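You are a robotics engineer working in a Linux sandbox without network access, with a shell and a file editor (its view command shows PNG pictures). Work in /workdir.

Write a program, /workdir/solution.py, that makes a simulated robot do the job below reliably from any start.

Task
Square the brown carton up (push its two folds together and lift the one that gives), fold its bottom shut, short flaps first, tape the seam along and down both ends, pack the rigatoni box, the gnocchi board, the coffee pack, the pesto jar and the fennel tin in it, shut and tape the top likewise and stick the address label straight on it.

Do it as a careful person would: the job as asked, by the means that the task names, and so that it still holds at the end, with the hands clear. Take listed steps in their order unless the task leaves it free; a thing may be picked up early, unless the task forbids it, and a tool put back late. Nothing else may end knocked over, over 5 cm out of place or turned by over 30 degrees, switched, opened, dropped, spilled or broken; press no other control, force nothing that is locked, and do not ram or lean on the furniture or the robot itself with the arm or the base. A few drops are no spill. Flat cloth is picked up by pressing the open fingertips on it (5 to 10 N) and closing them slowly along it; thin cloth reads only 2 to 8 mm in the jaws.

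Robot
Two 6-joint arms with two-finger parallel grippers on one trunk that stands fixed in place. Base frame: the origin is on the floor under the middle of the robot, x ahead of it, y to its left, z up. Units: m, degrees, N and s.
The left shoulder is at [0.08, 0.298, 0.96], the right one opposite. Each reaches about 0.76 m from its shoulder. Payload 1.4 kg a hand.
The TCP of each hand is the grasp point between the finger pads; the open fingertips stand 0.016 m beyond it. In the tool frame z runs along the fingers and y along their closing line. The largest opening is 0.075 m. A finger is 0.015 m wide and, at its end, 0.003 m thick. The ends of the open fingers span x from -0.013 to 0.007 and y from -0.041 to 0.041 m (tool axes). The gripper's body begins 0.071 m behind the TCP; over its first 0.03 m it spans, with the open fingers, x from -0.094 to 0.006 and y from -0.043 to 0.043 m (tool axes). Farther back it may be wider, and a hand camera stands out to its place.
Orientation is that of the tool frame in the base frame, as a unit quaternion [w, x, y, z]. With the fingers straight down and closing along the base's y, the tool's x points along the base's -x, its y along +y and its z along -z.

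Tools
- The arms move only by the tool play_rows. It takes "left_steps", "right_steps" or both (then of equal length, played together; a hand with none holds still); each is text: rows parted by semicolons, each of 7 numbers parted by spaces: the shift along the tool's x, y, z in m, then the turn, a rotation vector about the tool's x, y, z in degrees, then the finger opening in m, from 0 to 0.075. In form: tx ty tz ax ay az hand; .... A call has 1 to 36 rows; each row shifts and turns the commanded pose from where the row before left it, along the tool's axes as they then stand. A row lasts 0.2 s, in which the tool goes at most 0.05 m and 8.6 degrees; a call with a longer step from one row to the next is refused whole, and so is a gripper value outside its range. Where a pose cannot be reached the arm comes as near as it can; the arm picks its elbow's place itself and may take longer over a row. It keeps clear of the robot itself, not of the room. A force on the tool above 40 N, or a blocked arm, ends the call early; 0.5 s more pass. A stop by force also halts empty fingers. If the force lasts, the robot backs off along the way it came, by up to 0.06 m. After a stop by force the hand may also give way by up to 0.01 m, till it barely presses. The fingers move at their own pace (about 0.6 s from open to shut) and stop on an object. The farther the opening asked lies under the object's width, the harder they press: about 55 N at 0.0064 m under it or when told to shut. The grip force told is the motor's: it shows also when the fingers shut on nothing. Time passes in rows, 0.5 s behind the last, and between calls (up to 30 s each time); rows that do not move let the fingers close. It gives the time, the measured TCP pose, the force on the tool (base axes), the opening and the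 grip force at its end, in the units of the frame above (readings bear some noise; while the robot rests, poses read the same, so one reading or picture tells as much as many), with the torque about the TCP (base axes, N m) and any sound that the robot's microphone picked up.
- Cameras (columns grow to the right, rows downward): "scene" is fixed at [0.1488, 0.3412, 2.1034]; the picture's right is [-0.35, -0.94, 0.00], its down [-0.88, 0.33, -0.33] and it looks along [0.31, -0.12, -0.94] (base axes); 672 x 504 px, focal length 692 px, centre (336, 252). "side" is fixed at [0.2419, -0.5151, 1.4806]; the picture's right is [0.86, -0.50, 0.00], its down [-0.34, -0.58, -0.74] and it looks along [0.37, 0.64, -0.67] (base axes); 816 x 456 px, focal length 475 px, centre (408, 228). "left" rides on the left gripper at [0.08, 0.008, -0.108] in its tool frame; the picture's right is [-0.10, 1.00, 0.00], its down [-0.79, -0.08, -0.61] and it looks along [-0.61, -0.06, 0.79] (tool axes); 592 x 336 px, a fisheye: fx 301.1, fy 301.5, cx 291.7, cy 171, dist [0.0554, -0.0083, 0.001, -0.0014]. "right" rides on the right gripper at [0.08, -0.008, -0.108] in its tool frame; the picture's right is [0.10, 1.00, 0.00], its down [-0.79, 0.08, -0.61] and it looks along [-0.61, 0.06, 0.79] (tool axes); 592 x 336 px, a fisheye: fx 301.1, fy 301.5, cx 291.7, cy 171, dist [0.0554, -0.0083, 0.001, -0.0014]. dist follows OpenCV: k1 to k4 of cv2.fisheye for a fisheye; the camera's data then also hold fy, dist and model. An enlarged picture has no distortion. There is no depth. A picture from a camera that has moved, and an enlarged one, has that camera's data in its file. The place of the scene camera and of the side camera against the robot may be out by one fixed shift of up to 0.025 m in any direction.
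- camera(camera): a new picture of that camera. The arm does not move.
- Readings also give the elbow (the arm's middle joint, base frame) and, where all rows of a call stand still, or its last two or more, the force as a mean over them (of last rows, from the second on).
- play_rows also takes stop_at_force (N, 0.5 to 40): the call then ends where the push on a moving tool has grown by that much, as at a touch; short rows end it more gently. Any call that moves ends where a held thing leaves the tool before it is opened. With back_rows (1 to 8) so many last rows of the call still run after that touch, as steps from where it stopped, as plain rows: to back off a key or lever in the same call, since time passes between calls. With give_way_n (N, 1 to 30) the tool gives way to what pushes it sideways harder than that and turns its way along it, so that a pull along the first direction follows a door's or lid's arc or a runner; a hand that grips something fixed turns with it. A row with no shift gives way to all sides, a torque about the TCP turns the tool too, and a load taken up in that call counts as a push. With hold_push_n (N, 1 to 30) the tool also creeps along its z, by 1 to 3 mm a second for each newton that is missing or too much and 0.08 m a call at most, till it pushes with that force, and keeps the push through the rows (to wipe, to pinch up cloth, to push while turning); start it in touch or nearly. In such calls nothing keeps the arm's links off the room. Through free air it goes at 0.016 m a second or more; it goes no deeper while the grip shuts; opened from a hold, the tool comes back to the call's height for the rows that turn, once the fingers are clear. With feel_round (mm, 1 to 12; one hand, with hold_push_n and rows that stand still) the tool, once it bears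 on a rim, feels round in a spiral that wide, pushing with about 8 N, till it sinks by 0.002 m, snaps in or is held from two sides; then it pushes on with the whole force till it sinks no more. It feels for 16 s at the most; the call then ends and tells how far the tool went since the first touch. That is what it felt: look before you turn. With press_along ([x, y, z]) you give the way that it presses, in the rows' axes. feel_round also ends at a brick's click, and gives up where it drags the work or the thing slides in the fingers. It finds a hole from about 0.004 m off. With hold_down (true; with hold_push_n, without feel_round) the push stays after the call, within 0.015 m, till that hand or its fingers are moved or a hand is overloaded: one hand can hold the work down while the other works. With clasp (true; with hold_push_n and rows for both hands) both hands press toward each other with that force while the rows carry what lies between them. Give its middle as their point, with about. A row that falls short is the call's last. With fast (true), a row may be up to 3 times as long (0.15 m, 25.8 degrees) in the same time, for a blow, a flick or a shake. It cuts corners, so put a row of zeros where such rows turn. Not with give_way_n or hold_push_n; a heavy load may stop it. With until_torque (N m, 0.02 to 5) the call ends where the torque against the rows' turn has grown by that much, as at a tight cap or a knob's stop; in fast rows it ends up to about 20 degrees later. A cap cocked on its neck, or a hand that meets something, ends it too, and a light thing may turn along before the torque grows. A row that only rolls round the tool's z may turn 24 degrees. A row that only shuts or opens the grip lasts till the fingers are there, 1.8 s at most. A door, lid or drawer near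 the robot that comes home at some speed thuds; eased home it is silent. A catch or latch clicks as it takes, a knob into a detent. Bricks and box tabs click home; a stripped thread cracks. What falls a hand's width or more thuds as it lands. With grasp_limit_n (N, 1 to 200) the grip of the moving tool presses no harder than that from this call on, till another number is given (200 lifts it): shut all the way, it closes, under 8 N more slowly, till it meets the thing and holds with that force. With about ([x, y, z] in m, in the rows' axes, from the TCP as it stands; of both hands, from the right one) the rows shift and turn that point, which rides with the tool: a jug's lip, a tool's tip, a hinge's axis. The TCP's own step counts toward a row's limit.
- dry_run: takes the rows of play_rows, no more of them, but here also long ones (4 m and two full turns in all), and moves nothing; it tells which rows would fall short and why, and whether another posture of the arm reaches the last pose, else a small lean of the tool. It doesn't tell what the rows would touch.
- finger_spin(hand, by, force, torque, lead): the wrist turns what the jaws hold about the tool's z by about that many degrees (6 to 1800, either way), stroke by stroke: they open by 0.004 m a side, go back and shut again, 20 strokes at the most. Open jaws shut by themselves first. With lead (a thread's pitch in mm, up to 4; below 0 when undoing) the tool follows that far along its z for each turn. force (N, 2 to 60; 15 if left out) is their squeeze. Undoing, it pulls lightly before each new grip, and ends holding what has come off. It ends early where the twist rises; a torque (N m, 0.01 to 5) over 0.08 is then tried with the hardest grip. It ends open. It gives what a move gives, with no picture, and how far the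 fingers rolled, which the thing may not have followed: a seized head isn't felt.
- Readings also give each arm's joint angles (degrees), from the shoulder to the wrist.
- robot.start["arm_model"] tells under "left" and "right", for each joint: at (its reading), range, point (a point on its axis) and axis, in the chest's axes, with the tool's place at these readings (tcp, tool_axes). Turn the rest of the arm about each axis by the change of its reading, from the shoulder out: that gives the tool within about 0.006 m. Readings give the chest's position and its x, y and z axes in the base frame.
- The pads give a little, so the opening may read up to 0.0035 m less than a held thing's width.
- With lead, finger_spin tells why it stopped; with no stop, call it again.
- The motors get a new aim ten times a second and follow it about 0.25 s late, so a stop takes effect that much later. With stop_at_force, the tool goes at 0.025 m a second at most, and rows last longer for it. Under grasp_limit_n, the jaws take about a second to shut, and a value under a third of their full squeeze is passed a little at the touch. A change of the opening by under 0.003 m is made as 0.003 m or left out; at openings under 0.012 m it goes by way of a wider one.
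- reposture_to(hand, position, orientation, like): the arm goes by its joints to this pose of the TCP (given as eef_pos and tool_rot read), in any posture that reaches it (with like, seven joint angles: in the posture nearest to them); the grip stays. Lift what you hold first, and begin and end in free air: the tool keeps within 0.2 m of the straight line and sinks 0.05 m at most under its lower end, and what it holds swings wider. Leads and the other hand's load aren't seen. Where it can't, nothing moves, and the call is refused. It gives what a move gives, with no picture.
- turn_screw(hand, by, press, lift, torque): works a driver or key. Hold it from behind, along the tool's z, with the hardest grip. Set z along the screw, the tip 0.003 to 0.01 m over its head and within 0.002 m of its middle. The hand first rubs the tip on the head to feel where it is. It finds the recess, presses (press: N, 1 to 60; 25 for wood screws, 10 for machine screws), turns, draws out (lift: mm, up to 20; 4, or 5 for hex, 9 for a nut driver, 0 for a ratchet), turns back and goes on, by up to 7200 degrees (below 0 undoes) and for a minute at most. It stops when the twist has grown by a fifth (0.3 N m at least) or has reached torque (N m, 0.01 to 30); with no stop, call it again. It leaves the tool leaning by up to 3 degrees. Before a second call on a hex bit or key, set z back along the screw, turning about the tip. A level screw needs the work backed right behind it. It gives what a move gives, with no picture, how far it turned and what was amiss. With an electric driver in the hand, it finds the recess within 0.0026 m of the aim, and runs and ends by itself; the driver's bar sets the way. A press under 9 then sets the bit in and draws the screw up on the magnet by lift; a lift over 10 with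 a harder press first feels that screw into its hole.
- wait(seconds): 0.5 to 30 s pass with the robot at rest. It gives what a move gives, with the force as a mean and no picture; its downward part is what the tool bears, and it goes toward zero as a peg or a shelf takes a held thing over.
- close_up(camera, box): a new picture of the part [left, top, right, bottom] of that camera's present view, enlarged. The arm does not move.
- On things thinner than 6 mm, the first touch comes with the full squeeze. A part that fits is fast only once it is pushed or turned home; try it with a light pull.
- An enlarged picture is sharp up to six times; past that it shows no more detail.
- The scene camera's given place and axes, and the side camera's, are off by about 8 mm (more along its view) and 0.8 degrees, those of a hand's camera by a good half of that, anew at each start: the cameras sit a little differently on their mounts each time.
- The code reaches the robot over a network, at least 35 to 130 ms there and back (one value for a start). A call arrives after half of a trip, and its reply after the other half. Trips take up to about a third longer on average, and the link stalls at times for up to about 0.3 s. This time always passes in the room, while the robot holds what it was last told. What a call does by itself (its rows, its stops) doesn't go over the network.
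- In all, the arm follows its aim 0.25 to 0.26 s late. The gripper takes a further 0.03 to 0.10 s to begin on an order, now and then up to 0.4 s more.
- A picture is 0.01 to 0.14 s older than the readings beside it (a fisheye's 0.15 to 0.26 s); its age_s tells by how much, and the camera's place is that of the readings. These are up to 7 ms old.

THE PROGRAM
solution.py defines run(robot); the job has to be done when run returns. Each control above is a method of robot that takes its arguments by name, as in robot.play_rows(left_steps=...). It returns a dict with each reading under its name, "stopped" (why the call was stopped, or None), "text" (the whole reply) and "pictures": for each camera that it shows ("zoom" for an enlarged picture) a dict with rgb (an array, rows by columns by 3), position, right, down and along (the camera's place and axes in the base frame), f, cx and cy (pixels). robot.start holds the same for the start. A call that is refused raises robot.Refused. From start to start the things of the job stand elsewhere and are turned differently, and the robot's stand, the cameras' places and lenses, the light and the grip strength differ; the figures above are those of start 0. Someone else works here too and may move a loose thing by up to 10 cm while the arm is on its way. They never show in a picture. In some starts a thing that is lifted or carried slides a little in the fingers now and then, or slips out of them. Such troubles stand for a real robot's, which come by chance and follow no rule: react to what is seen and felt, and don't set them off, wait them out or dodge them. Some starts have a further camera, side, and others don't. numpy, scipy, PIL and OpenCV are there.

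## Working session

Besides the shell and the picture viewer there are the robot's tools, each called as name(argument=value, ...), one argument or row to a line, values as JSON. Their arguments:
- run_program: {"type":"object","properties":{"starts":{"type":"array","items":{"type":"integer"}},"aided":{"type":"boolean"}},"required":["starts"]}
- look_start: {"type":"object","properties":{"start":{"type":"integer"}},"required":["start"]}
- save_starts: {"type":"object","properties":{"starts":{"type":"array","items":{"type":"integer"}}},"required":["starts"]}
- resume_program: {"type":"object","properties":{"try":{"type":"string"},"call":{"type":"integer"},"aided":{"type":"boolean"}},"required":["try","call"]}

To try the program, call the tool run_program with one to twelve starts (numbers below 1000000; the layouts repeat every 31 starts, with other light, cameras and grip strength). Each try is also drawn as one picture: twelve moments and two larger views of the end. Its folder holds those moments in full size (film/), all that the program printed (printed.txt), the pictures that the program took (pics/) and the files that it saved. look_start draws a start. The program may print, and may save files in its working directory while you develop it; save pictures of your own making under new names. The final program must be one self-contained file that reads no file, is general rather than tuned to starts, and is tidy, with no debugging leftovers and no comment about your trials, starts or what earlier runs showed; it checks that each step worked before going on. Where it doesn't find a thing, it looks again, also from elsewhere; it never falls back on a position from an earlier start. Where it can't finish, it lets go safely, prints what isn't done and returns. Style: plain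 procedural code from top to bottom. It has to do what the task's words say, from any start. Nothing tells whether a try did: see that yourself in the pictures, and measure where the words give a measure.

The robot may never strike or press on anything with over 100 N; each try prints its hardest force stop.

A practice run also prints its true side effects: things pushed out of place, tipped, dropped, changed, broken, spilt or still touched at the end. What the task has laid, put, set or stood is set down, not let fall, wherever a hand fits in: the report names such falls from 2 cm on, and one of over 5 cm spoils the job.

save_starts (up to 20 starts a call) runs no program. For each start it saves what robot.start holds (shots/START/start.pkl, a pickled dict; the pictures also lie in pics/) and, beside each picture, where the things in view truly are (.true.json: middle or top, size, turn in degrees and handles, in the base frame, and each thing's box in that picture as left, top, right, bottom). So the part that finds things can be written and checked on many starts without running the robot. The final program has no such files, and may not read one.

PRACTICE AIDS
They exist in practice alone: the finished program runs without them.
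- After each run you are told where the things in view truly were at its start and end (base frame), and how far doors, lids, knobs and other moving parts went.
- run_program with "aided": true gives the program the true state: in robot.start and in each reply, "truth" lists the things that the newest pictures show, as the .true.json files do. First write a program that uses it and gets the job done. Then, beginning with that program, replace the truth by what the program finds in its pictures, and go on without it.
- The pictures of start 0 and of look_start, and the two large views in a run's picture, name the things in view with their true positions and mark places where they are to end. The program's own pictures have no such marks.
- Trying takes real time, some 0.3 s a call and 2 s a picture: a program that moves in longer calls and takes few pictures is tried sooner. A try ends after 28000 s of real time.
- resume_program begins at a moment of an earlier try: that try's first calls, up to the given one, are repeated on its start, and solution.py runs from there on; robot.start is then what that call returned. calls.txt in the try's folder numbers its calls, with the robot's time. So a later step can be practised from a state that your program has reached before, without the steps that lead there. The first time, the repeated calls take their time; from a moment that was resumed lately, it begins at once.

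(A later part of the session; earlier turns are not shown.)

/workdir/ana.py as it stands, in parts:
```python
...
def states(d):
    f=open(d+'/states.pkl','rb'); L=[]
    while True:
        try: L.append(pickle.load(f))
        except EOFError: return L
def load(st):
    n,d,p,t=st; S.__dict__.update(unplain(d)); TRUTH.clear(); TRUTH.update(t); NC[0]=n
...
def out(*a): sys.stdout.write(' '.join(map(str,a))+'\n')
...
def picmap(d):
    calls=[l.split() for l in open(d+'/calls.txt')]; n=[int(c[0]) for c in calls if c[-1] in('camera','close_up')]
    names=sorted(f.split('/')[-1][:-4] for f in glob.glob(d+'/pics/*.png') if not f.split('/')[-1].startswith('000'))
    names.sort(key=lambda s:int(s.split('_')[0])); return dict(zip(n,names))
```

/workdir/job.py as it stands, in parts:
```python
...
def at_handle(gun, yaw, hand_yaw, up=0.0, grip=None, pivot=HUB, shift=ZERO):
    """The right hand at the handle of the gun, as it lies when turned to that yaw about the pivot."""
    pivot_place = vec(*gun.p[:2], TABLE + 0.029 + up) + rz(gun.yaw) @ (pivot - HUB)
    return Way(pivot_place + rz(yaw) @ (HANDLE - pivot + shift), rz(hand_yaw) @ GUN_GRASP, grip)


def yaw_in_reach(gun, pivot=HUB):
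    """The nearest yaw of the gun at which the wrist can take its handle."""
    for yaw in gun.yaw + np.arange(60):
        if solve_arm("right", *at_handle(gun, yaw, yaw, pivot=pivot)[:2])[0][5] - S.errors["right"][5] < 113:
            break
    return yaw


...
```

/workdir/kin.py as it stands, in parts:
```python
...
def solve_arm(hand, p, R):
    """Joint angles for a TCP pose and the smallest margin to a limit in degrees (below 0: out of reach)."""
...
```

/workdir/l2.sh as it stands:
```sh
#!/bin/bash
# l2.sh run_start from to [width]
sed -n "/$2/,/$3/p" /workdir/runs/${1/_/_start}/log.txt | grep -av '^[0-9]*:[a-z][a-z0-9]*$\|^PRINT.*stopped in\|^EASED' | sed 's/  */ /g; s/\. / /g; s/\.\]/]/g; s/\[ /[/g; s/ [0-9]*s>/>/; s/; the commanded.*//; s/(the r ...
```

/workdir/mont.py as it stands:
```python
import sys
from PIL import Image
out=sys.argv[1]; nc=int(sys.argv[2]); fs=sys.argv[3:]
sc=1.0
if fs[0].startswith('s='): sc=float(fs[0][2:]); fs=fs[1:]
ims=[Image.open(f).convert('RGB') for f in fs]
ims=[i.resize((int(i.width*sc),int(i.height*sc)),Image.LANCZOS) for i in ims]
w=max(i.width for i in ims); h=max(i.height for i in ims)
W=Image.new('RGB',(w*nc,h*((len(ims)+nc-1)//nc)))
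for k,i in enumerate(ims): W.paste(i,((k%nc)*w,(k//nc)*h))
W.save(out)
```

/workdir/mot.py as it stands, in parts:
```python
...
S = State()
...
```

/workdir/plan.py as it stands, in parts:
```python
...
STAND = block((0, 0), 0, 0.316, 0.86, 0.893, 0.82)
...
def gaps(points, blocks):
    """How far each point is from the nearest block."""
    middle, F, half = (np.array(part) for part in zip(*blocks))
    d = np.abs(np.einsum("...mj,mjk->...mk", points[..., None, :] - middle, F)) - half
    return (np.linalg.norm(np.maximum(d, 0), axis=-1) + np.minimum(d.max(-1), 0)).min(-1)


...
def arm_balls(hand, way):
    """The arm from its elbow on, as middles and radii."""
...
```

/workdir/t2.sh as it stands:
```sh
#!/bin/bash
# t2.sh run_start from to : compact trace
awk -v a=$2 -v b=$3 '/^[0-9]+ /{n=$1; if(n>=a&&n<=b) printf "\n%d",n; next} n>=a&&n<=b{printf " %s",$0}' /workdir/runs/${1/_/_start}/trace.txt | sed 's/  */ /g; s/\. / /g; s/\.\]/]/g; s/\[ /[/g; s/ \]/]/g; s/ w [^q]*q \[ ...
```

View /workdir/v/m.png

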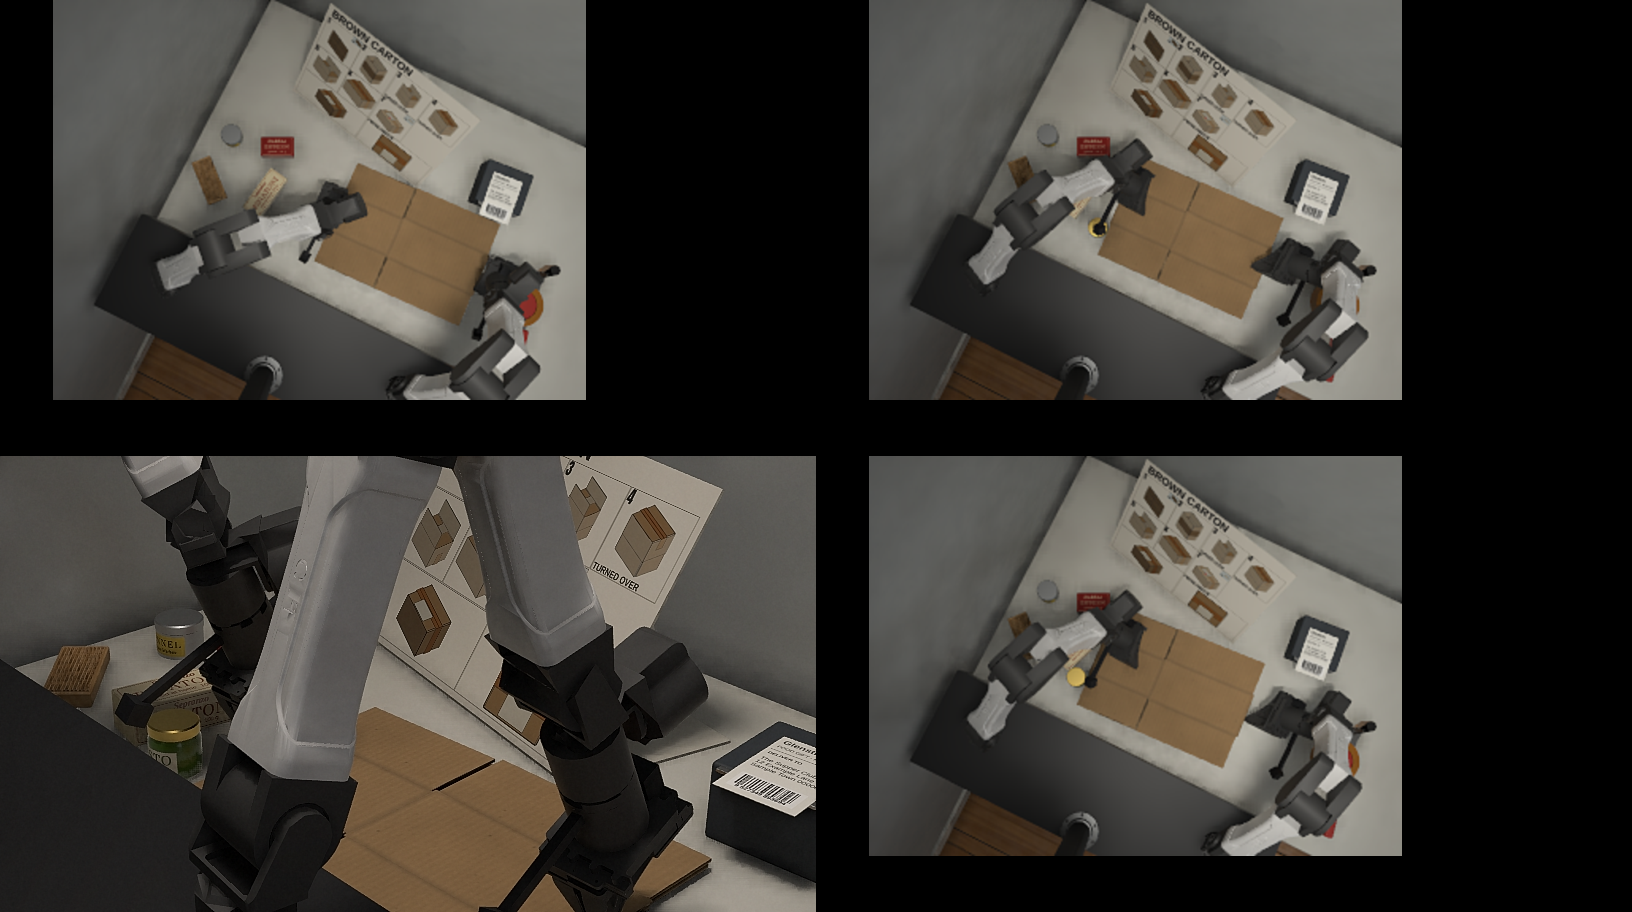

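```bash
cd /workdir && ./l2.sh 062_55 '<s3' END 1500; grep -n -B6 -A6 'meet the robot' runs/062_start55/trace.txt | head -40 | cut -c1-330; cat ana.py; cat vloc.py
```

```text
<s3 150>|L161 41,-12/51 s0.62 [53 53]|<turn0 161>|gun 1.57 0.98|gun 1.34 1.44|handle 1.42 [7 5] 1.0 9.0|!! 168 right hand out of reach, approached as far as the arm can: row 4 (row 4: the arm would meet the robot's|169:STOP bbf=52 fbf=52 lbf=88|PRINT 169 out of reach|!! 174 right hand out of reach, approached as far as the arm can: row 1 (row 1: the arm would meet the robot's|175:STOP bbf=52 fbf=52 lbf=88|!! 176 right hand out of reach, approached as far as the arm can: row 1 (row 1: the arm would meet the robot's|177:STOP bbf=52 fbf=52 lbf=88|PRINT 177 out of reach|!! 182 right hand out of reach, approached as far as the arm can: row 1 (row 1: the arm would meet the robot's|183:STOP bbf=52 fbf=52 lbf=88|!! 184 right hand out of reach, approached as far as the arm can: row 1 (row 1: the arm would meet the robot's|185:STOP bbf=52 fbf=52 lbf=88|PRINT 185 Not done (out of reach): taping the bottom, turning it over, packing, folding the top, taping the to|tape_bottom tape_seam return_gun go_to_rest|!! 190 right hand out of reach, approached as far as the arm can: row 1 (row 1: the arm would meet the robot's|191:STOP bbf=52 fbf=52 lbf=88 rw=90|!! 192 right hand out of reach, approached as far as the arm can: row 1 (row 1: the arm would meet the robot's|193:STOP bbf=52 fbf=52 lbf=88 rw=90|PRINT 193 out of reach|!! 198 right hand out of reach, approached as far as the arm can: row 1 (row 1: the arm would meet the robot's|199:STOP bbf=52 fbf=52 lbf=88 rw=90|!! 200 right hand out of r
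358-    r cmd [ 0.289 -0.445  0.91 ] err [-1.  0. -1.] rot [0. 0. 1.] ff [0. 0. 0.] F [ 2. -2.  2.] w 0.0700 q [-49.2, -5.3, 0.0, 125.0, 53.5, 75.9, 81.0]
359-166 play_rows t=301.8 real=4.3 {}
360-    r cmd [ 0.288 -0.45   0.89 ] err [-1.  1. -1.] rot [-0.  0.  2.] ff [0. 0. 0.] F [ 0. -3.  1.] w 0.0700 q [-52.7, -10.2, 0.0, 136.3, 45.5, 71.1, 114.6]
361-167 camera t=301.8 real=1.9 {'camera': 'right'}
362-168 play_rows t=303.6 real=3.5 {}
363-    r cmd [ 0.283 -0.451  0.75 ] err [-0.  2. 55.] rot [-0.  0.  1.] ff [0. 0. 0.] F [0. 1. 2.] w 0.0700 q [-53.7, 2.4, 0.0, 148.5, 21.2, 70.8, 114.6]
364:    !! None ["right hand out of reach, approached as far as the arm can: row 4 (row 4: the arm would meet the robot's body; short by 0.004 m and 0.0 degrees)"]
365-169 close_up t=303.6 real=1.4 {'camera': 'side', 'box': [245, 135, 634, 352]}
366-170 wait t=305.4 real=3.4 {'seconds': 1}
367-171 play_rows t=306.6 real=2.6 {}
368-    l cmd [0.34  0.09  1.051] err [ 1. -1. -2.] rot [0. 0. 0.] ff [0. 0. 0.] F [ 1. -1.  1.] w 0.0745 q [32.9, 4.5, 0.0, 81.6, 71.4, 77.7, -30.7]
369-172 play_rows t=308.2 real=3.5 {}
370-    l cmd [0.335 0.102 1.096] err [ 1. -1. -1.] rot [0. 0. 0.] ff [0. 0. 0.] F [-2.  2. -3.] w 0.0745 q [31.6, 6.8, 0.0, 67.9, 83.3, 77.3, -31.6]
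371-173 play_rows t=309.4 real=2.7 {}
372-    r cmd [ 0.283 -0.449  0.805] err [-0. -0.  0.] rot [ 0.  0. -0.] ff [0. 0. 0.] F [ 1. -1.  0.] w 0.0750 q [-53.7, 2.4, 0.0, 148.5, 21.2, 70.8, 114.8]
373-174 play_rows t=310.1 real=2.1 {}
374-    r cmd [ 0.26  -0.455  1.01 ] err [  23.    6. -205.] rot [ 0.  0. -0.] ff [0. 0. 0.] F [ 0. -1. -0.] w 0.0750 q [-53.7, 2.4, 0.0, 148.5, 21.2, 70.8, 114.8]
375:    !! None ["right hand out of reach, approached as far as the arm can: row 1 (row 1: the arm would meet the robot's body; short by 0.013 m and 0.0 degrees)"]
376-175 close_up t=310.1 real=1.3 {'camera': 'side', 'box': [245, 135, 634, 352]}
377-176 play_rows t=311.2 real=3.4 {}
378-    l cmd [0.176 0.284 0.99 ] err [ 154. -175.  103.] rot [  1.   2. -55.] ff [0. 0. 0.] F [ 4. -2.  5.] w 0.0745 q [31.0, 4.8, 0.0, 70.4, 82.8, 77.4, -31.1]
379-    r cmd [ 0.176 -0.284  0.99 ] err [ 106. -166. -185.] rot [  72.   15. -158.] ff [0. 0. 0.] F [ 0. -0. -2.] w 0.0750 q [-53.7, 2.3, 0.0, 148.5, 21.4, 70.8, 114.8]
380:    !! None ["right hand out of reach, approached as far as the arm can: row 1 (row 1: the arm would meet the robot's body; short by 0.013 m and 6.0 degrees)"]
381-177 close_up t=311.2 real=1.3 {'camera': 'side', 'box': [245, 135, 634, 352]}
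382-178 wait t=313.0 real=3.6 {'seconds': 1}
383-179 play_rows t=314.2 real=2.7 {}
384-    l cmd [0.33  0.108 1.093] err [ 0. -0. -0.] rot [0. 0. 0.] ff [0. 0. 0.] F [ 2. -2.  3.] w 0.0745 q [31.0, 4.8, 0.0, 70.4, 82.8, 77.4, -31.1]
385-180 play_rows t=315.4 real=3.0 {}
386-    l cmd [0.33  0.108 1.113] err [0. 0. 1.] rot [-2. -3.  0.] ff [0. 0. 0.] F [ 3. -1.  5.] w 0.0745 q [30.9, 3.3, 0.0, 67.9, 83.1, 77.3, -31.1]
387-181 play_rows t=316.5 real=3.0 {}
388-    r cmd [ 0.283 -0.449  0.805] err [ 0. -0. -0.] rot [-0. -0. -0.] ff [0. 0. 0.] F [ 1. -1. -2.] w 0.0750 q [-53.7, 2.2, 0.0, 148.4, 21.4, 70.8, 114.8]
389-182 play_rows t=317.3 real=1.9 {}
390-    r cmd [ 0.26  -0.456  1.01 ] err [  23.    6. -205.] rot [ 0. -0.  0.] ff [0. 0. 0.] F [ 0. -1. -1.] w 0.0750 q [-53.7, 2.2, 0.0, 148.4, 21.4, 70.8, 114.8]
391:    !! None ["right hand out of reach, approached as far as the arm can: row 1 (row 1: the arm would meet the robot's body; short by 0.013 m and 0.0 degrees)"]
392-183 close_up t=317.3 real=1.4 {'camera': 'side', 'box': [245, 135, 634, 352]}
393-184 play_rows t=318.3 real=3.1 {}
394-    l cmd [0.176 0.284 0.99 ] err [ 152. -168.  124.] rot [  1.  -1. -53.] ff [0. 0. 0.] F [ 1. -1.  2.] w 0.0745 q [30.1, 2.7, 0.0, 68.4, 83.7, 77.7, -30.3]
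395-    r cmd [ 0.176 -0.284  0.99 ] err [ 106. -166. -185.] rot [  72.   15. -158.] ff [0. 0. 0.] F [-1. -0. -1.] w 0.0750 q [-53.7, 2.2, 0.0, 148.4, 21.4, 70.8, 114.8]
396:    !! None ["right hand out of reach, approached as far as the arm can: row 1 (row 1: the arm would meet the robot's body; short by 0.015 m and 6.0 degrees)"]
397-185 close_up t=318.3 real=1.2 {'camera': 'side', 'box': [245, 135, 634, 352]}
import pickle,sys,glob,numpy as np
src=''.join(open(f).read() for f in ['kin.py','mot.py','see.py','plan.py','job.py','pack.py'])+open('dev.py').read()
exec(src)
def states(d):
    f=open(d+'/states.pkl','rb'); L=[]
    while True:
        try: L.append(pickle.load(f))
        except EOFError: return L
def load(st):
    n,d,p,t=st; S.__dict__.update(unplain(d)); TRUTH.clear(); TRUTH.update(t); NC[0]=n
import json
def picture(d,name,st=None):
    j=json.load(open(d+'/pics/'+name+'.json')); cam=name.split('_')[1]; cam='scene' if cam=='zoom' else cam
    pic={k:(vec(*v) if isinstance(v,list) and k!='dist' else v) for k,v in j.items()}; pic['rgb']=np.array(Image.open(d+'/pics/'+name+'.png').convert('RGB'))
    S.last={}
    for h in SIDE:
        q=Rot.from_matrix(S.sent[h][1]).as_quat(); S.last.update({h+'_eef_pos':list(S.sent[h][0]),h+'_tool_rot':[q[3],*q[:3]],h+'_grip_width':S.cmd[h].grip})
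    return developed(pic,cam)
def out(*a): sys.stdout.write(' '.join(map(str,a))+'\n')
log=lambda *a:0
def picmap(d):
    calls=[l.split() for l in open(d+'/calls.txt')]; n=[int(c[0]) for c in calls if c[-1] in('camera','close_up')]
    names=sorted(f.split('/')[-1][:-4] for f in glob.glob(d+'/pics/*.png') if not f.split('/')[-1].startswith('000'))
    names.sort(key=lambda s:int(s.split('_')[0])); return dict(zip(n,names))
exec(open('ana.py').read())
def unpack(d,n):
    pics,guesses,T,g,c=pickle.load(open('%s/loc_%03d.pkl'%(d,n),'rb'))
    for p in pics: p['rgb']=cv2.imdecode(p['rgb'],1).astype(np.float32)
    return pics,[Box(*b) for b in guesses],T,g
def draw(pics,box,name='v/m.png',bent=0.0):
    ims=[]
    for p in pics:
        im=np.clip(p['rgb']*1.3,0,255).astype(np.uint8).copy()
        if box is not None:
            parts=slabs(box,bent)
            for u,v in outline(p,parts)[2]: cv2.circle(im,(int(u),int(v)),1,(0,0,255),-1)
            for u,v in card_edges(p,parts,max(3,0.005*p['f']/np.linalg.norm(box.c-p['position'])))[2]: cv2.circle(im,(int(u),int(v)),1,(0,255,0),-1)
        ims.append(cv2.resize(im,None,fx=420/im.shape[0],fy=420/im.shape[0]))
    return np.hstack(ims)
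if __name__=='__main__':
    rows=[]
    for a in sys.argv[1:]:
        d,n=a.split(':'); d='runs/'+d; pics,G,T,S.gauge=unpack(d,int(n))
        fit=best_fit(pics,G,0.06); out(a,'%.2f'%fit.support,middle_of(fit.box),'%.0f'%heading(fit.box.F),fit.shape.round(0),is_lying(fit.box))
        rows.append(draw(pics,fit.box,bent=fit.shape-shape_of(fit.box)))
    w=max(r.shape[1] for r in rows); Image.fromarray(np.vstack([np.pad(r,((0,0),(0,w-r.shape[1]),(0,0))) for r in rows])).save('v/m.png')
```

```bash
cd /workdir && ./l2.sh 062_61 '<s4' END 1500; ls runs/062_start61/loc_2[6-9]*; grep -h "meet the robot\|out of reach" runs/06[12]_*/trace.txt | cut -c1-200 | sort | uniq -c | sort -rn | head -20
```

```text
<s4 263>|L275 43,-7/-1 s0.68|PRINT 295 Not done (the carton is not to be seen as it should stand): turning it over, packing, folding the to|turn_upright stand_up locate locate|END 296 559.8
runs/062_start61/loc_275.pkl
runs/062_start61/loc_295.pkl
      3     !! None ["right hand out of reach, approached as far as the arm can: row 1 (row 1: the arm would meet the robot's body; short by 0.015 m and 6.0 degrees)"]
      2     !! None ["right hand out of reach, approached as far as the arm can: row 1 (row 1: the arm would meet the robot's body; short by 0.014 m and 0.0 degrees)"]
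      2     !! None ["right hand out of reach, approached as far as the arm can: row 1 (row 1: the arm would meet the robot's body; short by 0.013 m and 0.0 degrees)"]
      1     !! None ["right hand out of reach, approached as far as the arm can: row 5 (row 5: the arm would meet the robot's body; short by 0.004 m and 0.0 degrees)"]
      1     !! None ["right hand out of reach, approached as far as the arm can: row 4 (row 4: the arm would meet the robot's body; short by 0.004 m and 0.0 degrees)"]
      1     !! None ["right hand out of reach, approached as far as the arm can: row 1 (row 1: the arm would meet the robot's body; short by 0.015 m and 0.0 degrees)"]
      1     !! None ["right hand out of reach, approached as far as the arm can: row 1 (row 1: the arm would meet the robot's body; short by 0.013 m and 6.0 degrees)"]
```

```bash
cd /workdir && export OMP_NUM_THREADS=1 OPENBLAS_NUM_THREADS=1 && cat > t.py <<'E'
exec(open('ana.py').read())
L=states('runs/062_start55'); st=[s for s in L if s[0]<=166][-1]; load(st)
out(S.gun, S.edge, S.errors['right'][:9])
def clear(way):
    pts,r=arm_balls('right',way); g=gaps(pts,[STAND])-r; return '%.0f(%d)'%(1000*g.min(),g.argmin())
gun=S.gun; held=yaw_in_reach(gun)
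for up in (0.14,0.1,0.07,0.055,0.03,0): out(up,clear(at_handle(gun,gun.yaw,held-3,up,0.07)),end=' ') if 0 else out(up,clear(at_handle(gun,gun.yaw,held-3,up,0.07)))
for extra in (0,10,20,30,40,50):
  for sh in (0,0.015,0.03):
    out(extra,sh,[clear(at_handle(gun,gun.yaw,held-3+extra,up,0.07,shift=sh*X)) for up in (0.05,0.02,0)],[clear(at_handle(gun,held+extra,held+extra,up,0.03,shift=sh*X)) for up in (0.05,0.02,0)], solve_arm('right',*at_handle(gun,gun.yaw,held-3+extra,0,0.07,shift=sh*X)[:2])[0].round(0))
import glob,json
for d in sorted(glob.glob('shots/*'),key=lambda s:int(s.split('/')[1])):
    T={}
    for f in glob.glob(d+'/pics/*scene.true.json')+glob.glob(d+'/*scene.true.json'):
        j=json.load(open(f)); j=j if isinstance(j,list) else j.get('things',j)
        for t in j:
            if 'gun' in t['name']: sys.stdout.write('%s:%s/%.0f '%(d[6:],np.round(t['centre'][:2],2),t['yaw']))
E
python3 t.py; python3 vloc.py 062_start61:295
```

```text
Find(p=array([ 0.376, -0.414,  0.792]), yaw=np.float64(8.0), score=1.4399211406707764) 0.1800000000000001 [-0.552 -0.768  0.079  1.267  0.632 -2.453  0.003 -0.004 -0.006]
0.14 44(13)
0.1 19(15)
0.07 9(15)
0.055 9(15)
0.03 9(15)
0 9(15)
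0 0 ['9(15)', '9(15)', '9(15)'] ['27(15)', '27(15)', '28(15)'] [-53.  18. 151.   3.  72. 114.]
0 0.015 ['21(15)', '21(15)', '21(15)'] ['34(15)', '34(15)', '35(15)'] [-50.  19. 149.   2.  72. 118.]
0 0.03 ['35(15)', '35(15)', '35(15)'] ['44(15)', '44(15)', '45(15)'] [-47.  20. 148.   2.  73. 121.]
10 0 ['18(13)', '18(13)', '24(15)'] ['62(15)', '62(15)', '62(15)'] [-55.  21. 146.   9.  70. 102.]
10 0.015 ['31(15)', '31(15)', '32(15)'] ['63(15)', '63(15)', '63(15)'] [-51.  22. 144.   8.  71. 106.]
10 0.03 ['42(15)', '42(15)', '42(15)'] ['68(15)', '68(15)', '68(15)'] [-48.  23. 143.   8.  71. 109.]
20 0 ['24(13)', '24(13)', '31(13)'] ['96(13)', '96(13)', '97(15)'] [-55.  24. 140.  15.  70.  91.]
20 0.015 ['35(13)', '35(13)', '41(13)'] ['95(15)', '95(15)', '95(15)'] [-52.  25. 139.  15.  70.  94.]
20 0.03 ['48(13)', '48(13)', '53(13)'] ['96(15)', '96(15)', '96(15)'] [-49.  26. 137.  15.  70.  97.]
30 0 ['39(13)', '39(13)', '44(13)'] ['128(13)', '128(13)', '129(14)'] [-55.  27. 135.  21.  70.  81.]
30 0.015 ['47(13)', '47(13)', '52(13)'] ['126(13)', '126(13)', '128(15)'] [-52.  28. 133.  21.  70.  84.]
30 0.03 ['57(13)', '58(13)', '61(13)'] ['126(15)', '126(15)', '126(15)'] [-49.  29. 132.  21.  70.  86.]
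40 0 ['56(12)', '56(12)', '56(12)'] ['151(14)', '151(14)', '151(14)'] [-54.  30. 130.  27.  71.  71.]
40 0.015 ['63(13)', '63(13)', '66(13)'] ['152(14)', '152(14)', '152(14)'] [-51.  31. 128.  27.  71.  74.]
40 0.03 ['72(13)', '72(13)', '75(13)'] ['153(13)', '153(13)', '154(14)'] [-49.  32. 126.  27.  71.  76.]
50 0 ['58(12)', '58(12)', '58(12)'] ['173(14)', '173(14)', '173(14)'] [-53.  33. 124.  32.  72.  62.]
50 0.015 ['72(12)', '72(12)', '72(12)'] ['171(14)', '171(14)', '171(14)'] [-50.  33. 123.  32.  72.  64.]
50 0.03 ['86(12)', '86(12)', '86(12)'] ['171(14)', '171(14)', '171(14)'] [-48.  34. 121.  33.  71.  67.]
9:[ 0.44 -0.47]/10 22:[ 0.44 -0.42]/10 30:[ 0.44 -0.42]/10 Traceback (most recent call last):
  File "/workdir/vloc.py", line 20, in <module>
    fit=best_fit(pics,G,0.06); out(a,'%.2f'%fit.support,middle_of(fit.box),'%.0f'%heading(fit.box.F),fit.shape.round(0),is_lying(fit.box))
  File "<string>", line 882, in best_fit
  File "<string>", line 689, in fit_carton
  File "<string>", line 493, in card_edges
AttributeError: 'State' object has no attribute 'edge'
```

View /workdir/v/m.png

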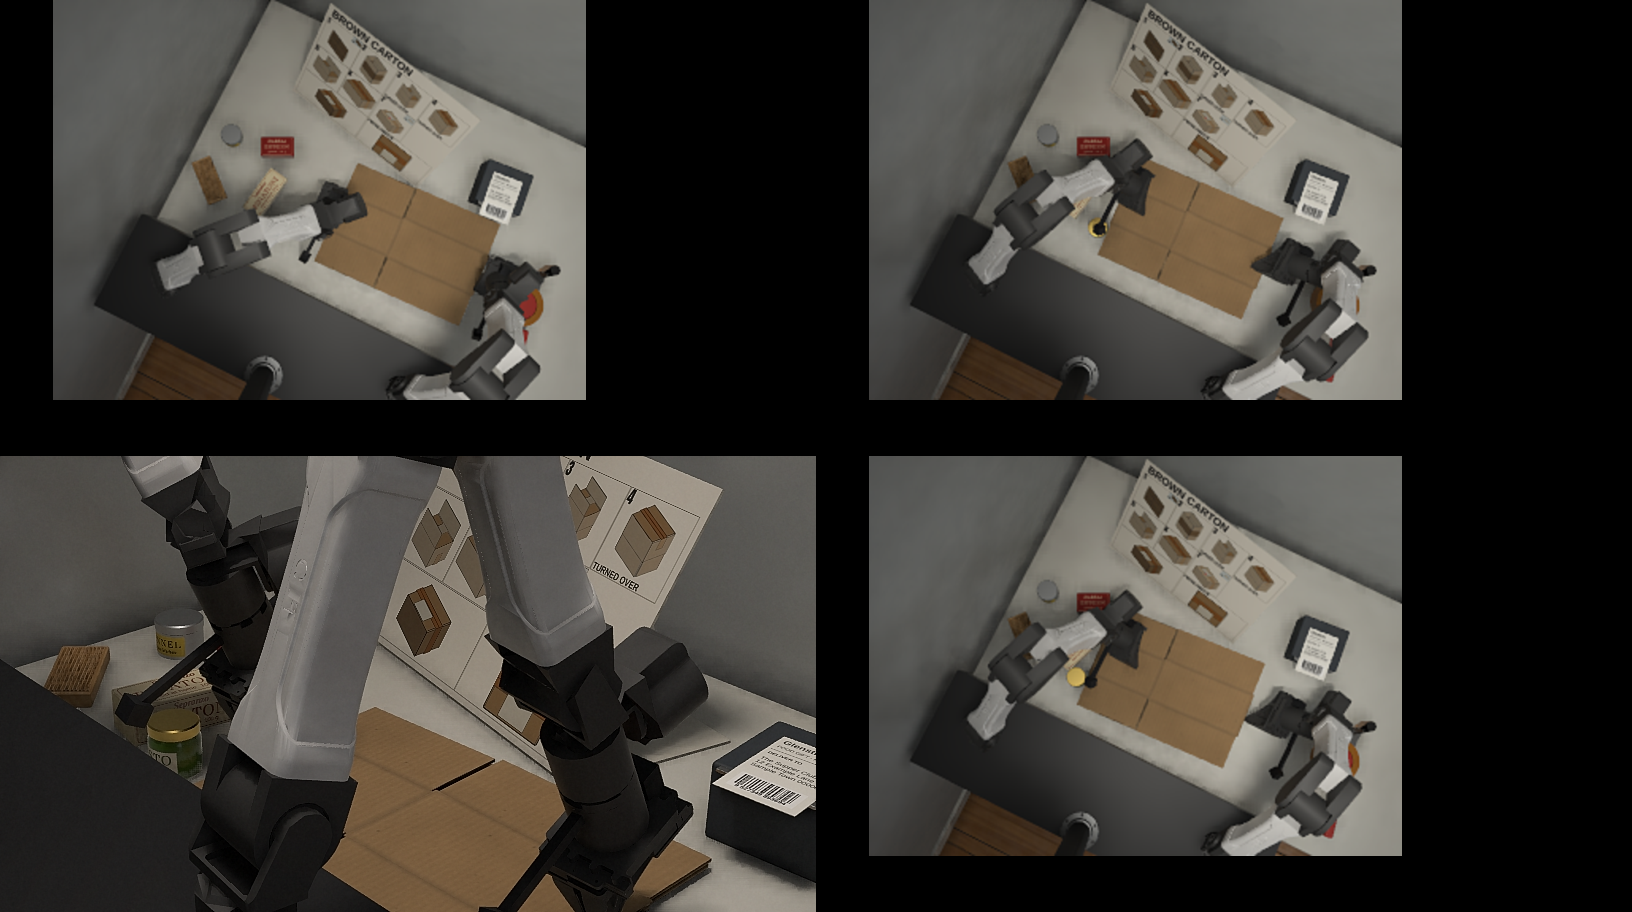

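```bash
cd /workdir && export OMP_NUM_THREADS=1 OPENBLAS_NUM_THREADS=1 && sed -i "s|d,n=a.split(':'); d='runs/'+d;|d,n=a.split(':'); d='runs/'+d; load([s for s in states(d) if s[0]<=int(n)][-1]);|" vloc.py && python3 vloc.py 062_start61:295; ./t2.sh 062_61 275 296 200; python3 - <<'E'
exec(open('/workdir/ana.py').read())
out(picmap('runs/062_start61').items().__repr__()[-420:])
E
```

```text
062_start61:295 0.36 [ 0.422 -0.172  0.799] -1 [90.  0. -1.  0.  0. 90. 90. 90. 90.] False
276 l [.392 .101 .928] e [0 -2 0] ff [0 0 0] F [2 -1 3] r [.385 -.239 .928] e [-3 2 0] ff [0 0 0] F [-1 0 1]
277 l [.391 .076 .828] e [-1 -3 0] ff [0 0 0] F [0 -1 2] r [.385 -.214 .828] e [-3 4 -1] ff [0 0 0] F [0 -1 2]
278 l [.391 .055 .828] e [1 -2 -1] ff [0 -7 0] F [-3 10 2] r [.386 -.193 .828] e [-3 2 -1] ff [0 7 0] F [-1 -7 1]
279 l [.43 -.046 .879] e [-6 0 -4] ff [0 -7 0] F [6 2 -1] r [.43 -.294 .879] e [-1 3 -1] ff [0 7 0] F [5 -7 -1]
281 l [.43 -.046 .844] e [-5 -2 1] ff [0 -7 0] F [-1 6 4] r [.43 -.294 .844] e [1 3 1] ff [0 7 0] F [0 -7 3]
282 l [.43 -.02 .844] e [0 -1 -3] ff [0 0 0] F [-1 0 -1] r [.43 -.32 .844] e [-3 2 -1] ff [0 0 0] F [-4 2 0]
283 l [.43 0 .944] e [2 -3 -3] ff [0 0 0] F [1 0 -2] r [.43 -.34 .944] e [-3 1 -3] ff [0 0 0] F [-2 2 -2]
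284 l [.36 .04 .969] e [2 -2 -2] ff [0 0 0] F [5 -4 2] r [.36 -.38 .969] e [-2 3 -1] ff [0 0 0] F [2 -1 2]
288 l [.176 .284 .99] e [1 -3 1] ff [0 0 0] F [-2 0 0] r [.176 -.284 .99] e [0 3 -1] ff [0 0 0] F [1 -1 2]
290 l [.351 .042 .969] e [1 -2 -1] ff [0 0 0] F [-4 3 -3] r [.351 -.378 .969] e [-3 2 -2] ff [0 0 0] F [-4 2 -2]
294 l [.176 .284 .99] e [0 -3 1] ff [0 0 0] F [0 0 2] r [.176 -.284 .99] e [-1 2 -1] ff [0 0 0] F [0 -1 2]
, '286_zoom'), (247, '287_left'), (248, '288_right'), (257, '298_zoom'), (258, '299_left'), (259, '300_right'), (261, '302_zoom'), (262, '303_left'), (263, '304_right'), (268, '309_zoom'), (273, '314_zoom'), (274, '315_left'), (275, '316_right'), (280, '322_zoom'), (285, '327_zoom'), (286, '328_left'), (287, '329_right'), (289, '331_zoom'), (291, '334_zoom'), (292, '335_left'), (293, '336_right'), (295, '338_zoom')])
```

View /workdir/v/m.png

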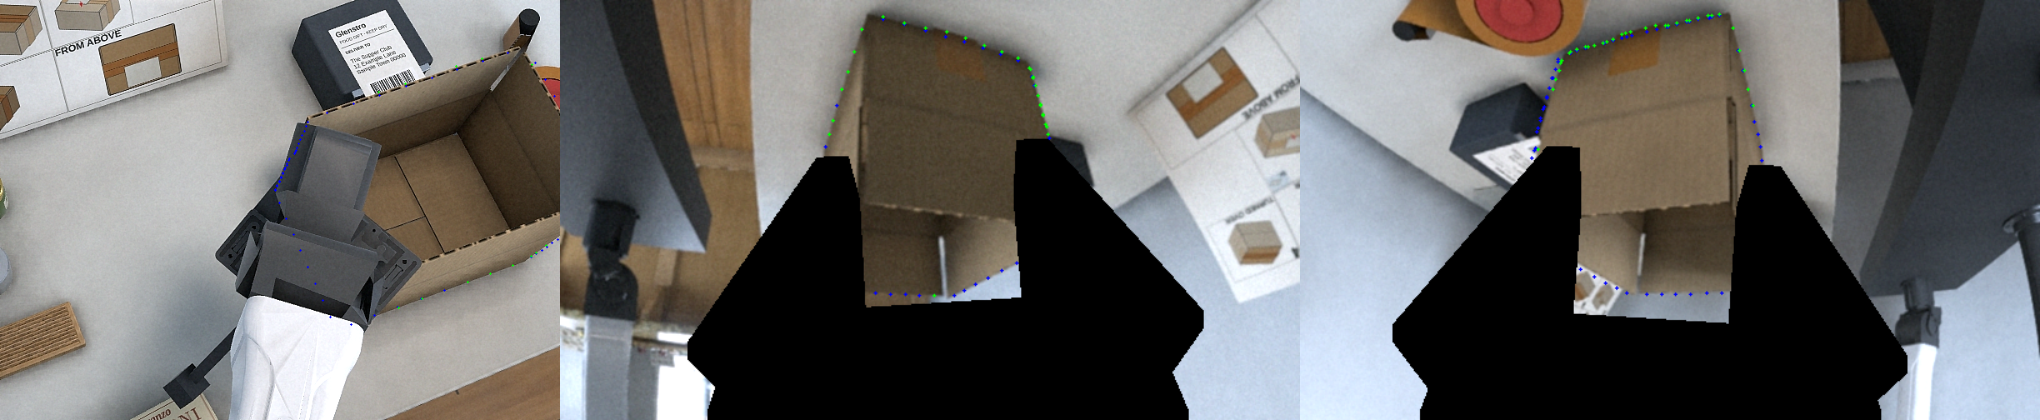

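```bash
cd /workdir && ./l2.sh 062_49 '<turn1' '<label' 1300; ./t2.sh 062_49 484 520 190; echo; ./l2.sh 062_58 '<s3' '<s4' 900
```

```text
<turn1 473>|gun 1.58 0.72|gun 1.39 1.49|handle 1.48 [10 2] 1.0 4.0|!! 492 heard: snap, rip|edge 9|up [-0 17 25]|on [-3 33 23]|sunk -6|over [0 8 -21]|!! 512 heard: snap, rip|far wall [3 1 -25]|!! 517 heard: snap, rip, snap|cut 52 -1|gun 1.55 1.12|back [4 14] 8.0|L531 44,-10/49 s0.80|L542 46,-4/-13 s0.81|marks [1 7 10] [1 3 15 14] [41 40 39 38]|L560 44,-10/51 s0.75|<turn1 560>|gun 1.58 0.76|gun 1.30 1.48|handle 1.48 [9 2] 1.0 4.0|!! 573 row 13 (left): F 44 N |574:STOP bbf=90 btf=90 fbf=90 ftf=90 lbf=90 ltf=90 rtf=90|gun 1.55 1.10|gun 1.22 1.48|back [-3 -16] 6.0|L590 44,-10/51 s0.83|L601 45,-5/-16 s0.79 off [-10 -8]|marks [2 7 9] [2 2 14 13] [50 43 42 41]|PRINT 608 Not sure: the tape holds, but it is not seen all along the seam and down both ends.|<s8 608>|label add 1.66 e[0 -2] -90|L615 45,-5/-16 s0.76|<label 615>
484 l [.377 -.04 .954] e [-3 -2 -4] ff [0 0 0] F [4 -3 2]
485 l [.377 -.04 .914] e [-4 -1 -3] ff [0 0 0] F [0 -1 3]
486 l [.377 -.04 .857] e [-5 1 -6] ff [0 0 -20] F [-5 3 22]
487 r [.557 -.204 .901] e [-3 -1 0] ff [0 0 0] F [9 -1 -2]
488 r [.558 -.196 .898] e [-4 0 -2] ff [0 0 0] F [8 0 -1]
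489 r [.558 -.196 .792] e [-3 5 7] ff [0 0 0] F [-5 1 -2]
490 l [.377 -.04 .857] e [-4 0 -5] ff [4 -3 -20] F [-6 5 24] r [.542 -.183 .792] e [0 8 5] ff [-7 6 0] F [1 -4 -5]  ['heard: rip']
491 r [.538 -.179 .801] e [0 4 2] ff [-9 4 0] F [14 -6 -5]
492 r [.536 -.178 .822] e [1 3 -1] ff [-9 4 0] F [7 -5 -7]  ['heard: snap, rip']
493 r [.536 -.177 .84] e [3 3 -1] ff [-9 4 1] F [13 -6 -4]  ['heard: rip']
495 r [.539 -.18 .878] e [-10 8 1] ff [-1 1 0] F [6 0 -4]  ['heard: rip']
496 r [.521 -.164 .878] e [-6 1 -1] ff [0 0 0] F [6 0 -2]
497 l [.377 -.04 .857] e [-5 1 -8] ff [0 0 -20] F [-5 4 22] r [.521 -.164 .868] e [-1 6 5] ff [-1 1 -7] F [2 0 8]  ['heard: rip']
498 r [.515 -.159 .868] e [5 4 5] ff [-1 0 -8] F [4 -2 8]
499 r [.498 -.145 .873] e [7 -2 1] ff [-2 -1 -8] F [5 -1 6]
500 r [.464 -.115 .868] e [-1 2 0] ff [-3 -1 -8] F [6 -1 7]  ['heard: rip']
501 r [.429 -.086 .868] e [3 -1 0] ff [-2 -2 -8] F [4 -1 8]  ['heard: rip']
503 l [.483 .133 .934] e [-1 -3 -3] ff [0 0 0] F [-8 -2 -1]
504 r [.41 -.069 .868] e [7 0 0] ff [-2 -2 -8] F [5 0 6]  ['heard: rip']
505 r [.392 -.053 .868] e [5 -6 -2] ff [-2 -2 -8] F [0 -2 3]  ['heard: rip']
506 r [.374 -.038 .866] e [5 -7 -2] ff [-3 -1 -8] F [0 -4 3]  ['heard: rip']
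507 r [.359 -.025 .864] e [4 -8 -2] ff [-3 -1 -8] F [1 -3 4]  ['heard: rip']
508 l [.483 -.047 .866] e [-1 -3 0] ff [0 0 0] F [0 -1 3]
509 l [.483 -.047 .858] e [7 -3 -6] ff [0 0 -22] F [1 0 19]
510 r [.357 -.024 .869] e [1 2 -4] ff [-1 1 0] F [-1 -4 -3]
511 r [.334 -.003 .838] e [0 0 -5] ff [0 0 -1] F [0 -1 -2]
512 l [.483 -.047 .858] e [5 -2 -6] ff [-2 2 -22] F [1 -1 20] r [.34 -.008 .834] e [1 3 -5] ff [5 -4 -1] F [-5 1 -2]  ['heard: snap, rip']
513 r [.339 -.008 .826] e [4 2 1] ff [3 -6 2] F [-6 6 -2]
514 r [.34 -.009 .812] e [3 3 2] ff [3 -6 2] F [-7 7 -2]  ['heard: rip']
515 r [.34 -.009 .8] e [3 4 2] ff [3 -6 1] F [-7 5 -1]
517 r [.339 -.008 .798] e [4 6 2] ff [3 -3 0] F [-6 4 -6]  ['heard: snap, rip, snap']
518 r [.302 .024 .904] e [4 -2 -1] ff [0 0 0] F [0 2 -7]
519 l [.494 .088 1.018] e [0 -1 -5] ff [0 0 0] F [6 0 1]
520 r [.403 -.063 .954] e [1 -6 -1] ff [0 0 0] F [-1 0 -4]

<s3 128>|L139 43,-12/51 s0.64 [54 53]|<turn0 139>|gun 1.47 0.80|gun 1.40 1.49|handle 1.31 [-1 -1] 0.0 18.0|edge 118|up [-3 21 24]|on [-2 37 24]|sunk 14|over [-5 4 -16]|far wall [-22 -37 -4]|PRINT 188 the tape is not cut|!! 195 row 11 (right): the held thing left the tool|196:STOP bbf=52 fbf=52 lbf=88 rbf=88|gun 0.71 0.38|gun 1.69 0.24|gun 1.56 1.22|back [-17 -68] 22.0|gun 0.71 0.38|gun 1.49 1.36|handle 1.48 [2 -7] 0.0 0.0|gun 1.43 0.97|gun 1.42 1.51|back [11 -0] 1.0|L226 40,-13/52 g1 s0.64 off [-22 -13] [51 53]|<turn0 226>|gun 1.47 0.84|gun 1.36 1.49|handle 1.36 [-0 -1] 0.0 17.0|edge 10|up [0 20 26]|on [-2 35 22]|sunk -4|over [0 12 -18]|far wall [-1 -1 -20]|!! 270 heard: snap|cut 52 -0|gun 1.42 1.05|gun 1.40 1.50|back [15 1] 0.0|L286 40,-13/52 s0.62|L297 45,-8/0 s0.68|marks [42 43 44] [14 14 13 14] [18 17 17 17]|<s4 301>
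```

```bash
cd /workdir && ./t2.sh 062_58 146 162 190; echo; ./l2.sh 062_57 '<s3' END 600;  ./t2.sh 062_57 161 178 190; grep -n 'hold_fl\|^57[0-4] ' -A2 runs/062_start49/trace.txt | cut -c1-170 | head -14; ls runs/062_start58/p1[4-7]*png
```

```text
146 r [.391 -.449 .75] e [-1 -1 3] ff [0 0 0] F [0 0 2]
147 r [.407 -.474 .75] e [0 -1 2] ff [0 0 0] F [0 1 1]
148 r [.593 -.42 .819] e [4 3 9] ff [0 0 0] F [0 1 -6]
149 r [.592 -.42 1.009] e [3 3 6] ff [0 0 0] F [1 0 -7]
150 l [.36 -.064 1.037] e [0 0 3] ff [0 0 0] F [0 1 0]
151 l [.36 -.064 .997] e [1 0 0] ff [0 0 0] F [4 -5 2]
152 l [.36 -.064 .94] e [-3 1 -3] ff [0 0 -20] F [-3 3 21]
153 r [.545 -.22 .979] e [-7 1 -1] ff [0 0 0] F [7 -2 1]
154 r [.545 -.214 .981] e [-8 0 -3] ff [0 0 0] F [11 -2 3]
155 r [.545 -.214 .875] e [-4 0 1] ff [0 0 0] F [-3 0 -2]
156 l [.36 -.064 .94] e [0 0 0] ff [4 -3 -20] F [-5 5 20] r [.529 -.201 .875] e [-17 13 7] ff [-7 6 0] F [2 -3 -6]
157 r [.513 -.188 .884] e [0 3 1] ff [-7 6 -1] F [14 -6 -2]
158 r [.511 -.187 .905] e [-5 8 2] ff [-7 5 -1] F [6 -3 -8]
159 r [.505 -.181 .923] e [-75 44 27] ff [-9 4 0] F [-4 2 -8]
161 r [.511 -.186 .961] e [-15 8 0] ff [-1 1 0] F [0 0 -7]
162 r [.492 -.171 .961] e [-8 4 0] ff [0 0 0] F [0 -1 -5]

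<s3 168>|L179 42,-12/51 s0.77 [54 52]|<turn0 179>|gun 1.65 1.19|gun 1.54 1.39|handle 1.37 [-3 -6] 0.0 12.0|edge 10|up [-1 20 26]|on [-3 37 23]|sunk -2|!! 206 heard: snap, rip|over [-1 12 -18]|far wall [-3 -2 -18]|!! 222 heard: snap|cut 52 -0|gun 1.65 1.22|back [4 12] 2.0|L236 42,-11/50 s0.83|L247 45,-10/-1 s0.80|marks [1 1 1] [23 24 23 23] [1 1 1 1]|PRINT 254 Not done (bare): taping the bottom, turning it over, packing, folding the top, taping the top, stick|tape_bottom tape_seam is_taped|END 260 462.7
161 l [.339 -.033 .941] e [3 -3 2] ff [0 0 -5] F [-4 2 3] r [.381 -.053 .941] e [17 1 -1] ff [0 0 -18] F [2 0 17]
162 l [.322 -.033 .941] e [5 0 -4] ff [0 0 -18] F [2 -1 12] r [.381 -.053 .941] e [18 0 -1] ff [0 0 -18] F [0 2 17]
164 l [.296 .123 1.025] e [2 -1 -1] ff [0 0 0] F [1 -2 -2] r [.416 -.219 1.025] e [0 -1 -1] ff [0 0 0] F [-5 2 -3]
165 l [.286 .162 1.051] e [1 -2 1] ff [0 0 0] F [-3 2 -5] r [.286 -.258 1.051] e [1 0 1] ff [0 0 0] F [2 0 2]
169 l [.369 .117 .996] e [2 1 1] ff [0 0 0] F [0 -1 2] r [.349 -.223 .996] e [-1 0 0] ff [0 0 0] F [3 0 2]
170 l [.367 .092 .896] e [1 -2 2] ff [0 0 0] F [-1 1 2] r [.35 -.198 .896] e [0 1 0] ff [0 0 0] F [0 -1 1]
171 l [.366 .071 .896] e [-1 -1 0] ff [0 -7 0] F [-3 8 -2] r [.352 -.177 .896] e [-2 2 -1] ff [0 7 0] F [0 -7 -1]
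172 l [.325 -.04 .912] e [1 2 -1] ff [5 -4 0] F [-6 10 -1] r [.515 -.2 .912] e [1 0 -1] ff [-5 4 0] F [3 -4 1]
173 l [.325 -.04 .894] e [2 2 2] ff [5 -4 0] F [-3 4 4] r [.515 -.2 .894] e [3 0 0] ff [-5 4 0] F [3 -5 2]
174 l [.305 -.024 .896] e [1 0 -2] ff [0 0 0] F [3 -4 1] r [.535 -.216 .896] e [-1 0 2] ff [0 0 0] F [-2 2 2]
175 l [.29 -.011 .996] e [1 -2 -2] ff [0 0 0] F [-1 0 -2] r [.55 -.229 .996] e [1 1 7] ff [0 0 0] F [7 -3 1]
176 l [.35 .09 1.051] e [2 0 -1] ff [0 0 0] F [0 -1 -1] r [.35 -.33 1.051] e [1 1 4] ff [0 0 0] F [0 -1 -1]
1208:570 play_rows t=1074.9 real=8.8 {}
1209-    r cmd [ 0.55  -0.471  1.009] err [2. 0. 2.] rot [-0. -1.  0.] ff [0. 0. 0.] F [ 0.  1. -6.] w 0.0218 q [-48.8, 5.9, 0.0, 98.4, 67.7, 71.6, 112.0]
1210:571 play_rows t=1076.7 real=7.4 {}
1211-    l cmd [ 0.376 -0.044  0.954] err [-1. -2. -5.] rot [ 0.  1. -1.] ff [0. 0. 0.] F [-4.  5. -1.] w 0.0700 q [49.1, 16.0, 0.0, 96.5, 30.2, 95.2, 4.6]
1212:572 play_rows t=1077.8 real=3.9 {}
1213-    l cmd [ 0.376 -0.044  0.914] err [-2. -3. -4.] rot [ 0.  0. -1.] ff [0. 0. 0.] F [ 1. -0.  2.] w 0.0700 q [49.2, 17.8, 0.0, 103.3, 21.5, 95.3, 4.7]
1214:573 play_rows t=1081.0 real=16.2 {}
1215-    l cmd [ 0.376 -0.044  0.857] err [-14.   9.  -1.] rot [ 2.  3. -1.] ff [  0.   0. -20.] F [-6.  6. 16.] w 0.0450 q [49.3, 20.7, 0.0, 111.0, 13.9, 95.1, 5.2]
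1216-    !! stopped in row 13 (left hand): the force on the tool passed its limit at 44 N (the readings are from after the stop); the commanded pose is now the measured o
1217:574 close_up t=1081.0 real=1.8 {'camera': 'side', 'box': [265, 166, 632, 372]}
1218-575 wait t=1082.9 real=11.8 {'seconds': 1}
1219-576 play_rows t=1084.5 real=9.9 {}
runs/062_start58/p159_wall.png
runs/062_start58/p167_half.png
```

```bash
cd /workdir && ./t2.sh 062_57 194 212 190; python3 mont.py v/m.png 2 s=1 runs/062_start58/p159_wall.png runs/062_start58/p167_half.png runs/062_start49/p493_wall.png  runs/062_start49/p515_down.png
```

```text
194 r [.544 -.212 .875] e [-4 1 2] ff [0 0 0] F [3 -1 -1]
195 l [.358 -.062 .94] e [-1 0 -3] ff [4 -3 -20] F [-4 6 21] r [.528 -.2 .875] e [-3 7 5] ff [-7 6 0] F [0 -3 -6]
196 r [.523 -.195 .884] e [1 4 0] ff [-8 5 -1] F [4 -6 -8]
197 r [.521 -.194 .905] e [2 4 0] ff [-9 3 1] F [6 -6 -7]
198 r [.52 -.194 .923] e [3 4 4] ff [-9 4 1] F [-2 -2 -8]
200 r [.523 -.196 .961] e [-13 10 2] ff [-1 1 0] F [8 -2 0]
201 r [.505 -.181 .961] e [-8 3 -1] ff [0 0 0] F [7 -2 0]
202 l [.358 -.062 .94] e [-3 1 -6] ff [0 0 -20] F [-3 3 21] r [.505 -.181 .951] e [-8 6 2] ff [-1 1 -7] F [3 -1 7]  ['heard: rip']
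203 r [.498 -.176 .951] e [-1 2 2] ff [0 0 -8] F [4 -2 8]
204 r [.481 -.162 .952] e [11 -3 0] ff [0 0 -8] F [4 -1 6]
205 r [.446 -.133 .951] e [1 1 0] ff [-1 0 -8] F [-5 1 0]
206 r [.411 -.105 .951] e [1 -2 0] ff [-2 -1 -8] F [5 -1 7]  ['heard: snap, rip']
208 l [.463 .116 1.017] e [2 0 0] ff [0 0 0] F [-7 -2 -2]
209 r [.392 -.089 .951] e [-3 3 -1] ff [-2 -1 -8] F [4 0 6]  ['heard: rip']
210 r [.372 -.073 .95] e [0 0 0] ff [-2 -1 -8] F [2 1 7]  ['heard: rip']
211 r [.354 -.059 .95] e [-1 -8 -1] ff [-2 -1 -8] F [1 -1 6]  ['heard: rip']
212 r [.339 -.046 .949] e [-3 -5 -2] ff [-1 0 -8] F [0 0 2]  ['heard: rip']
```

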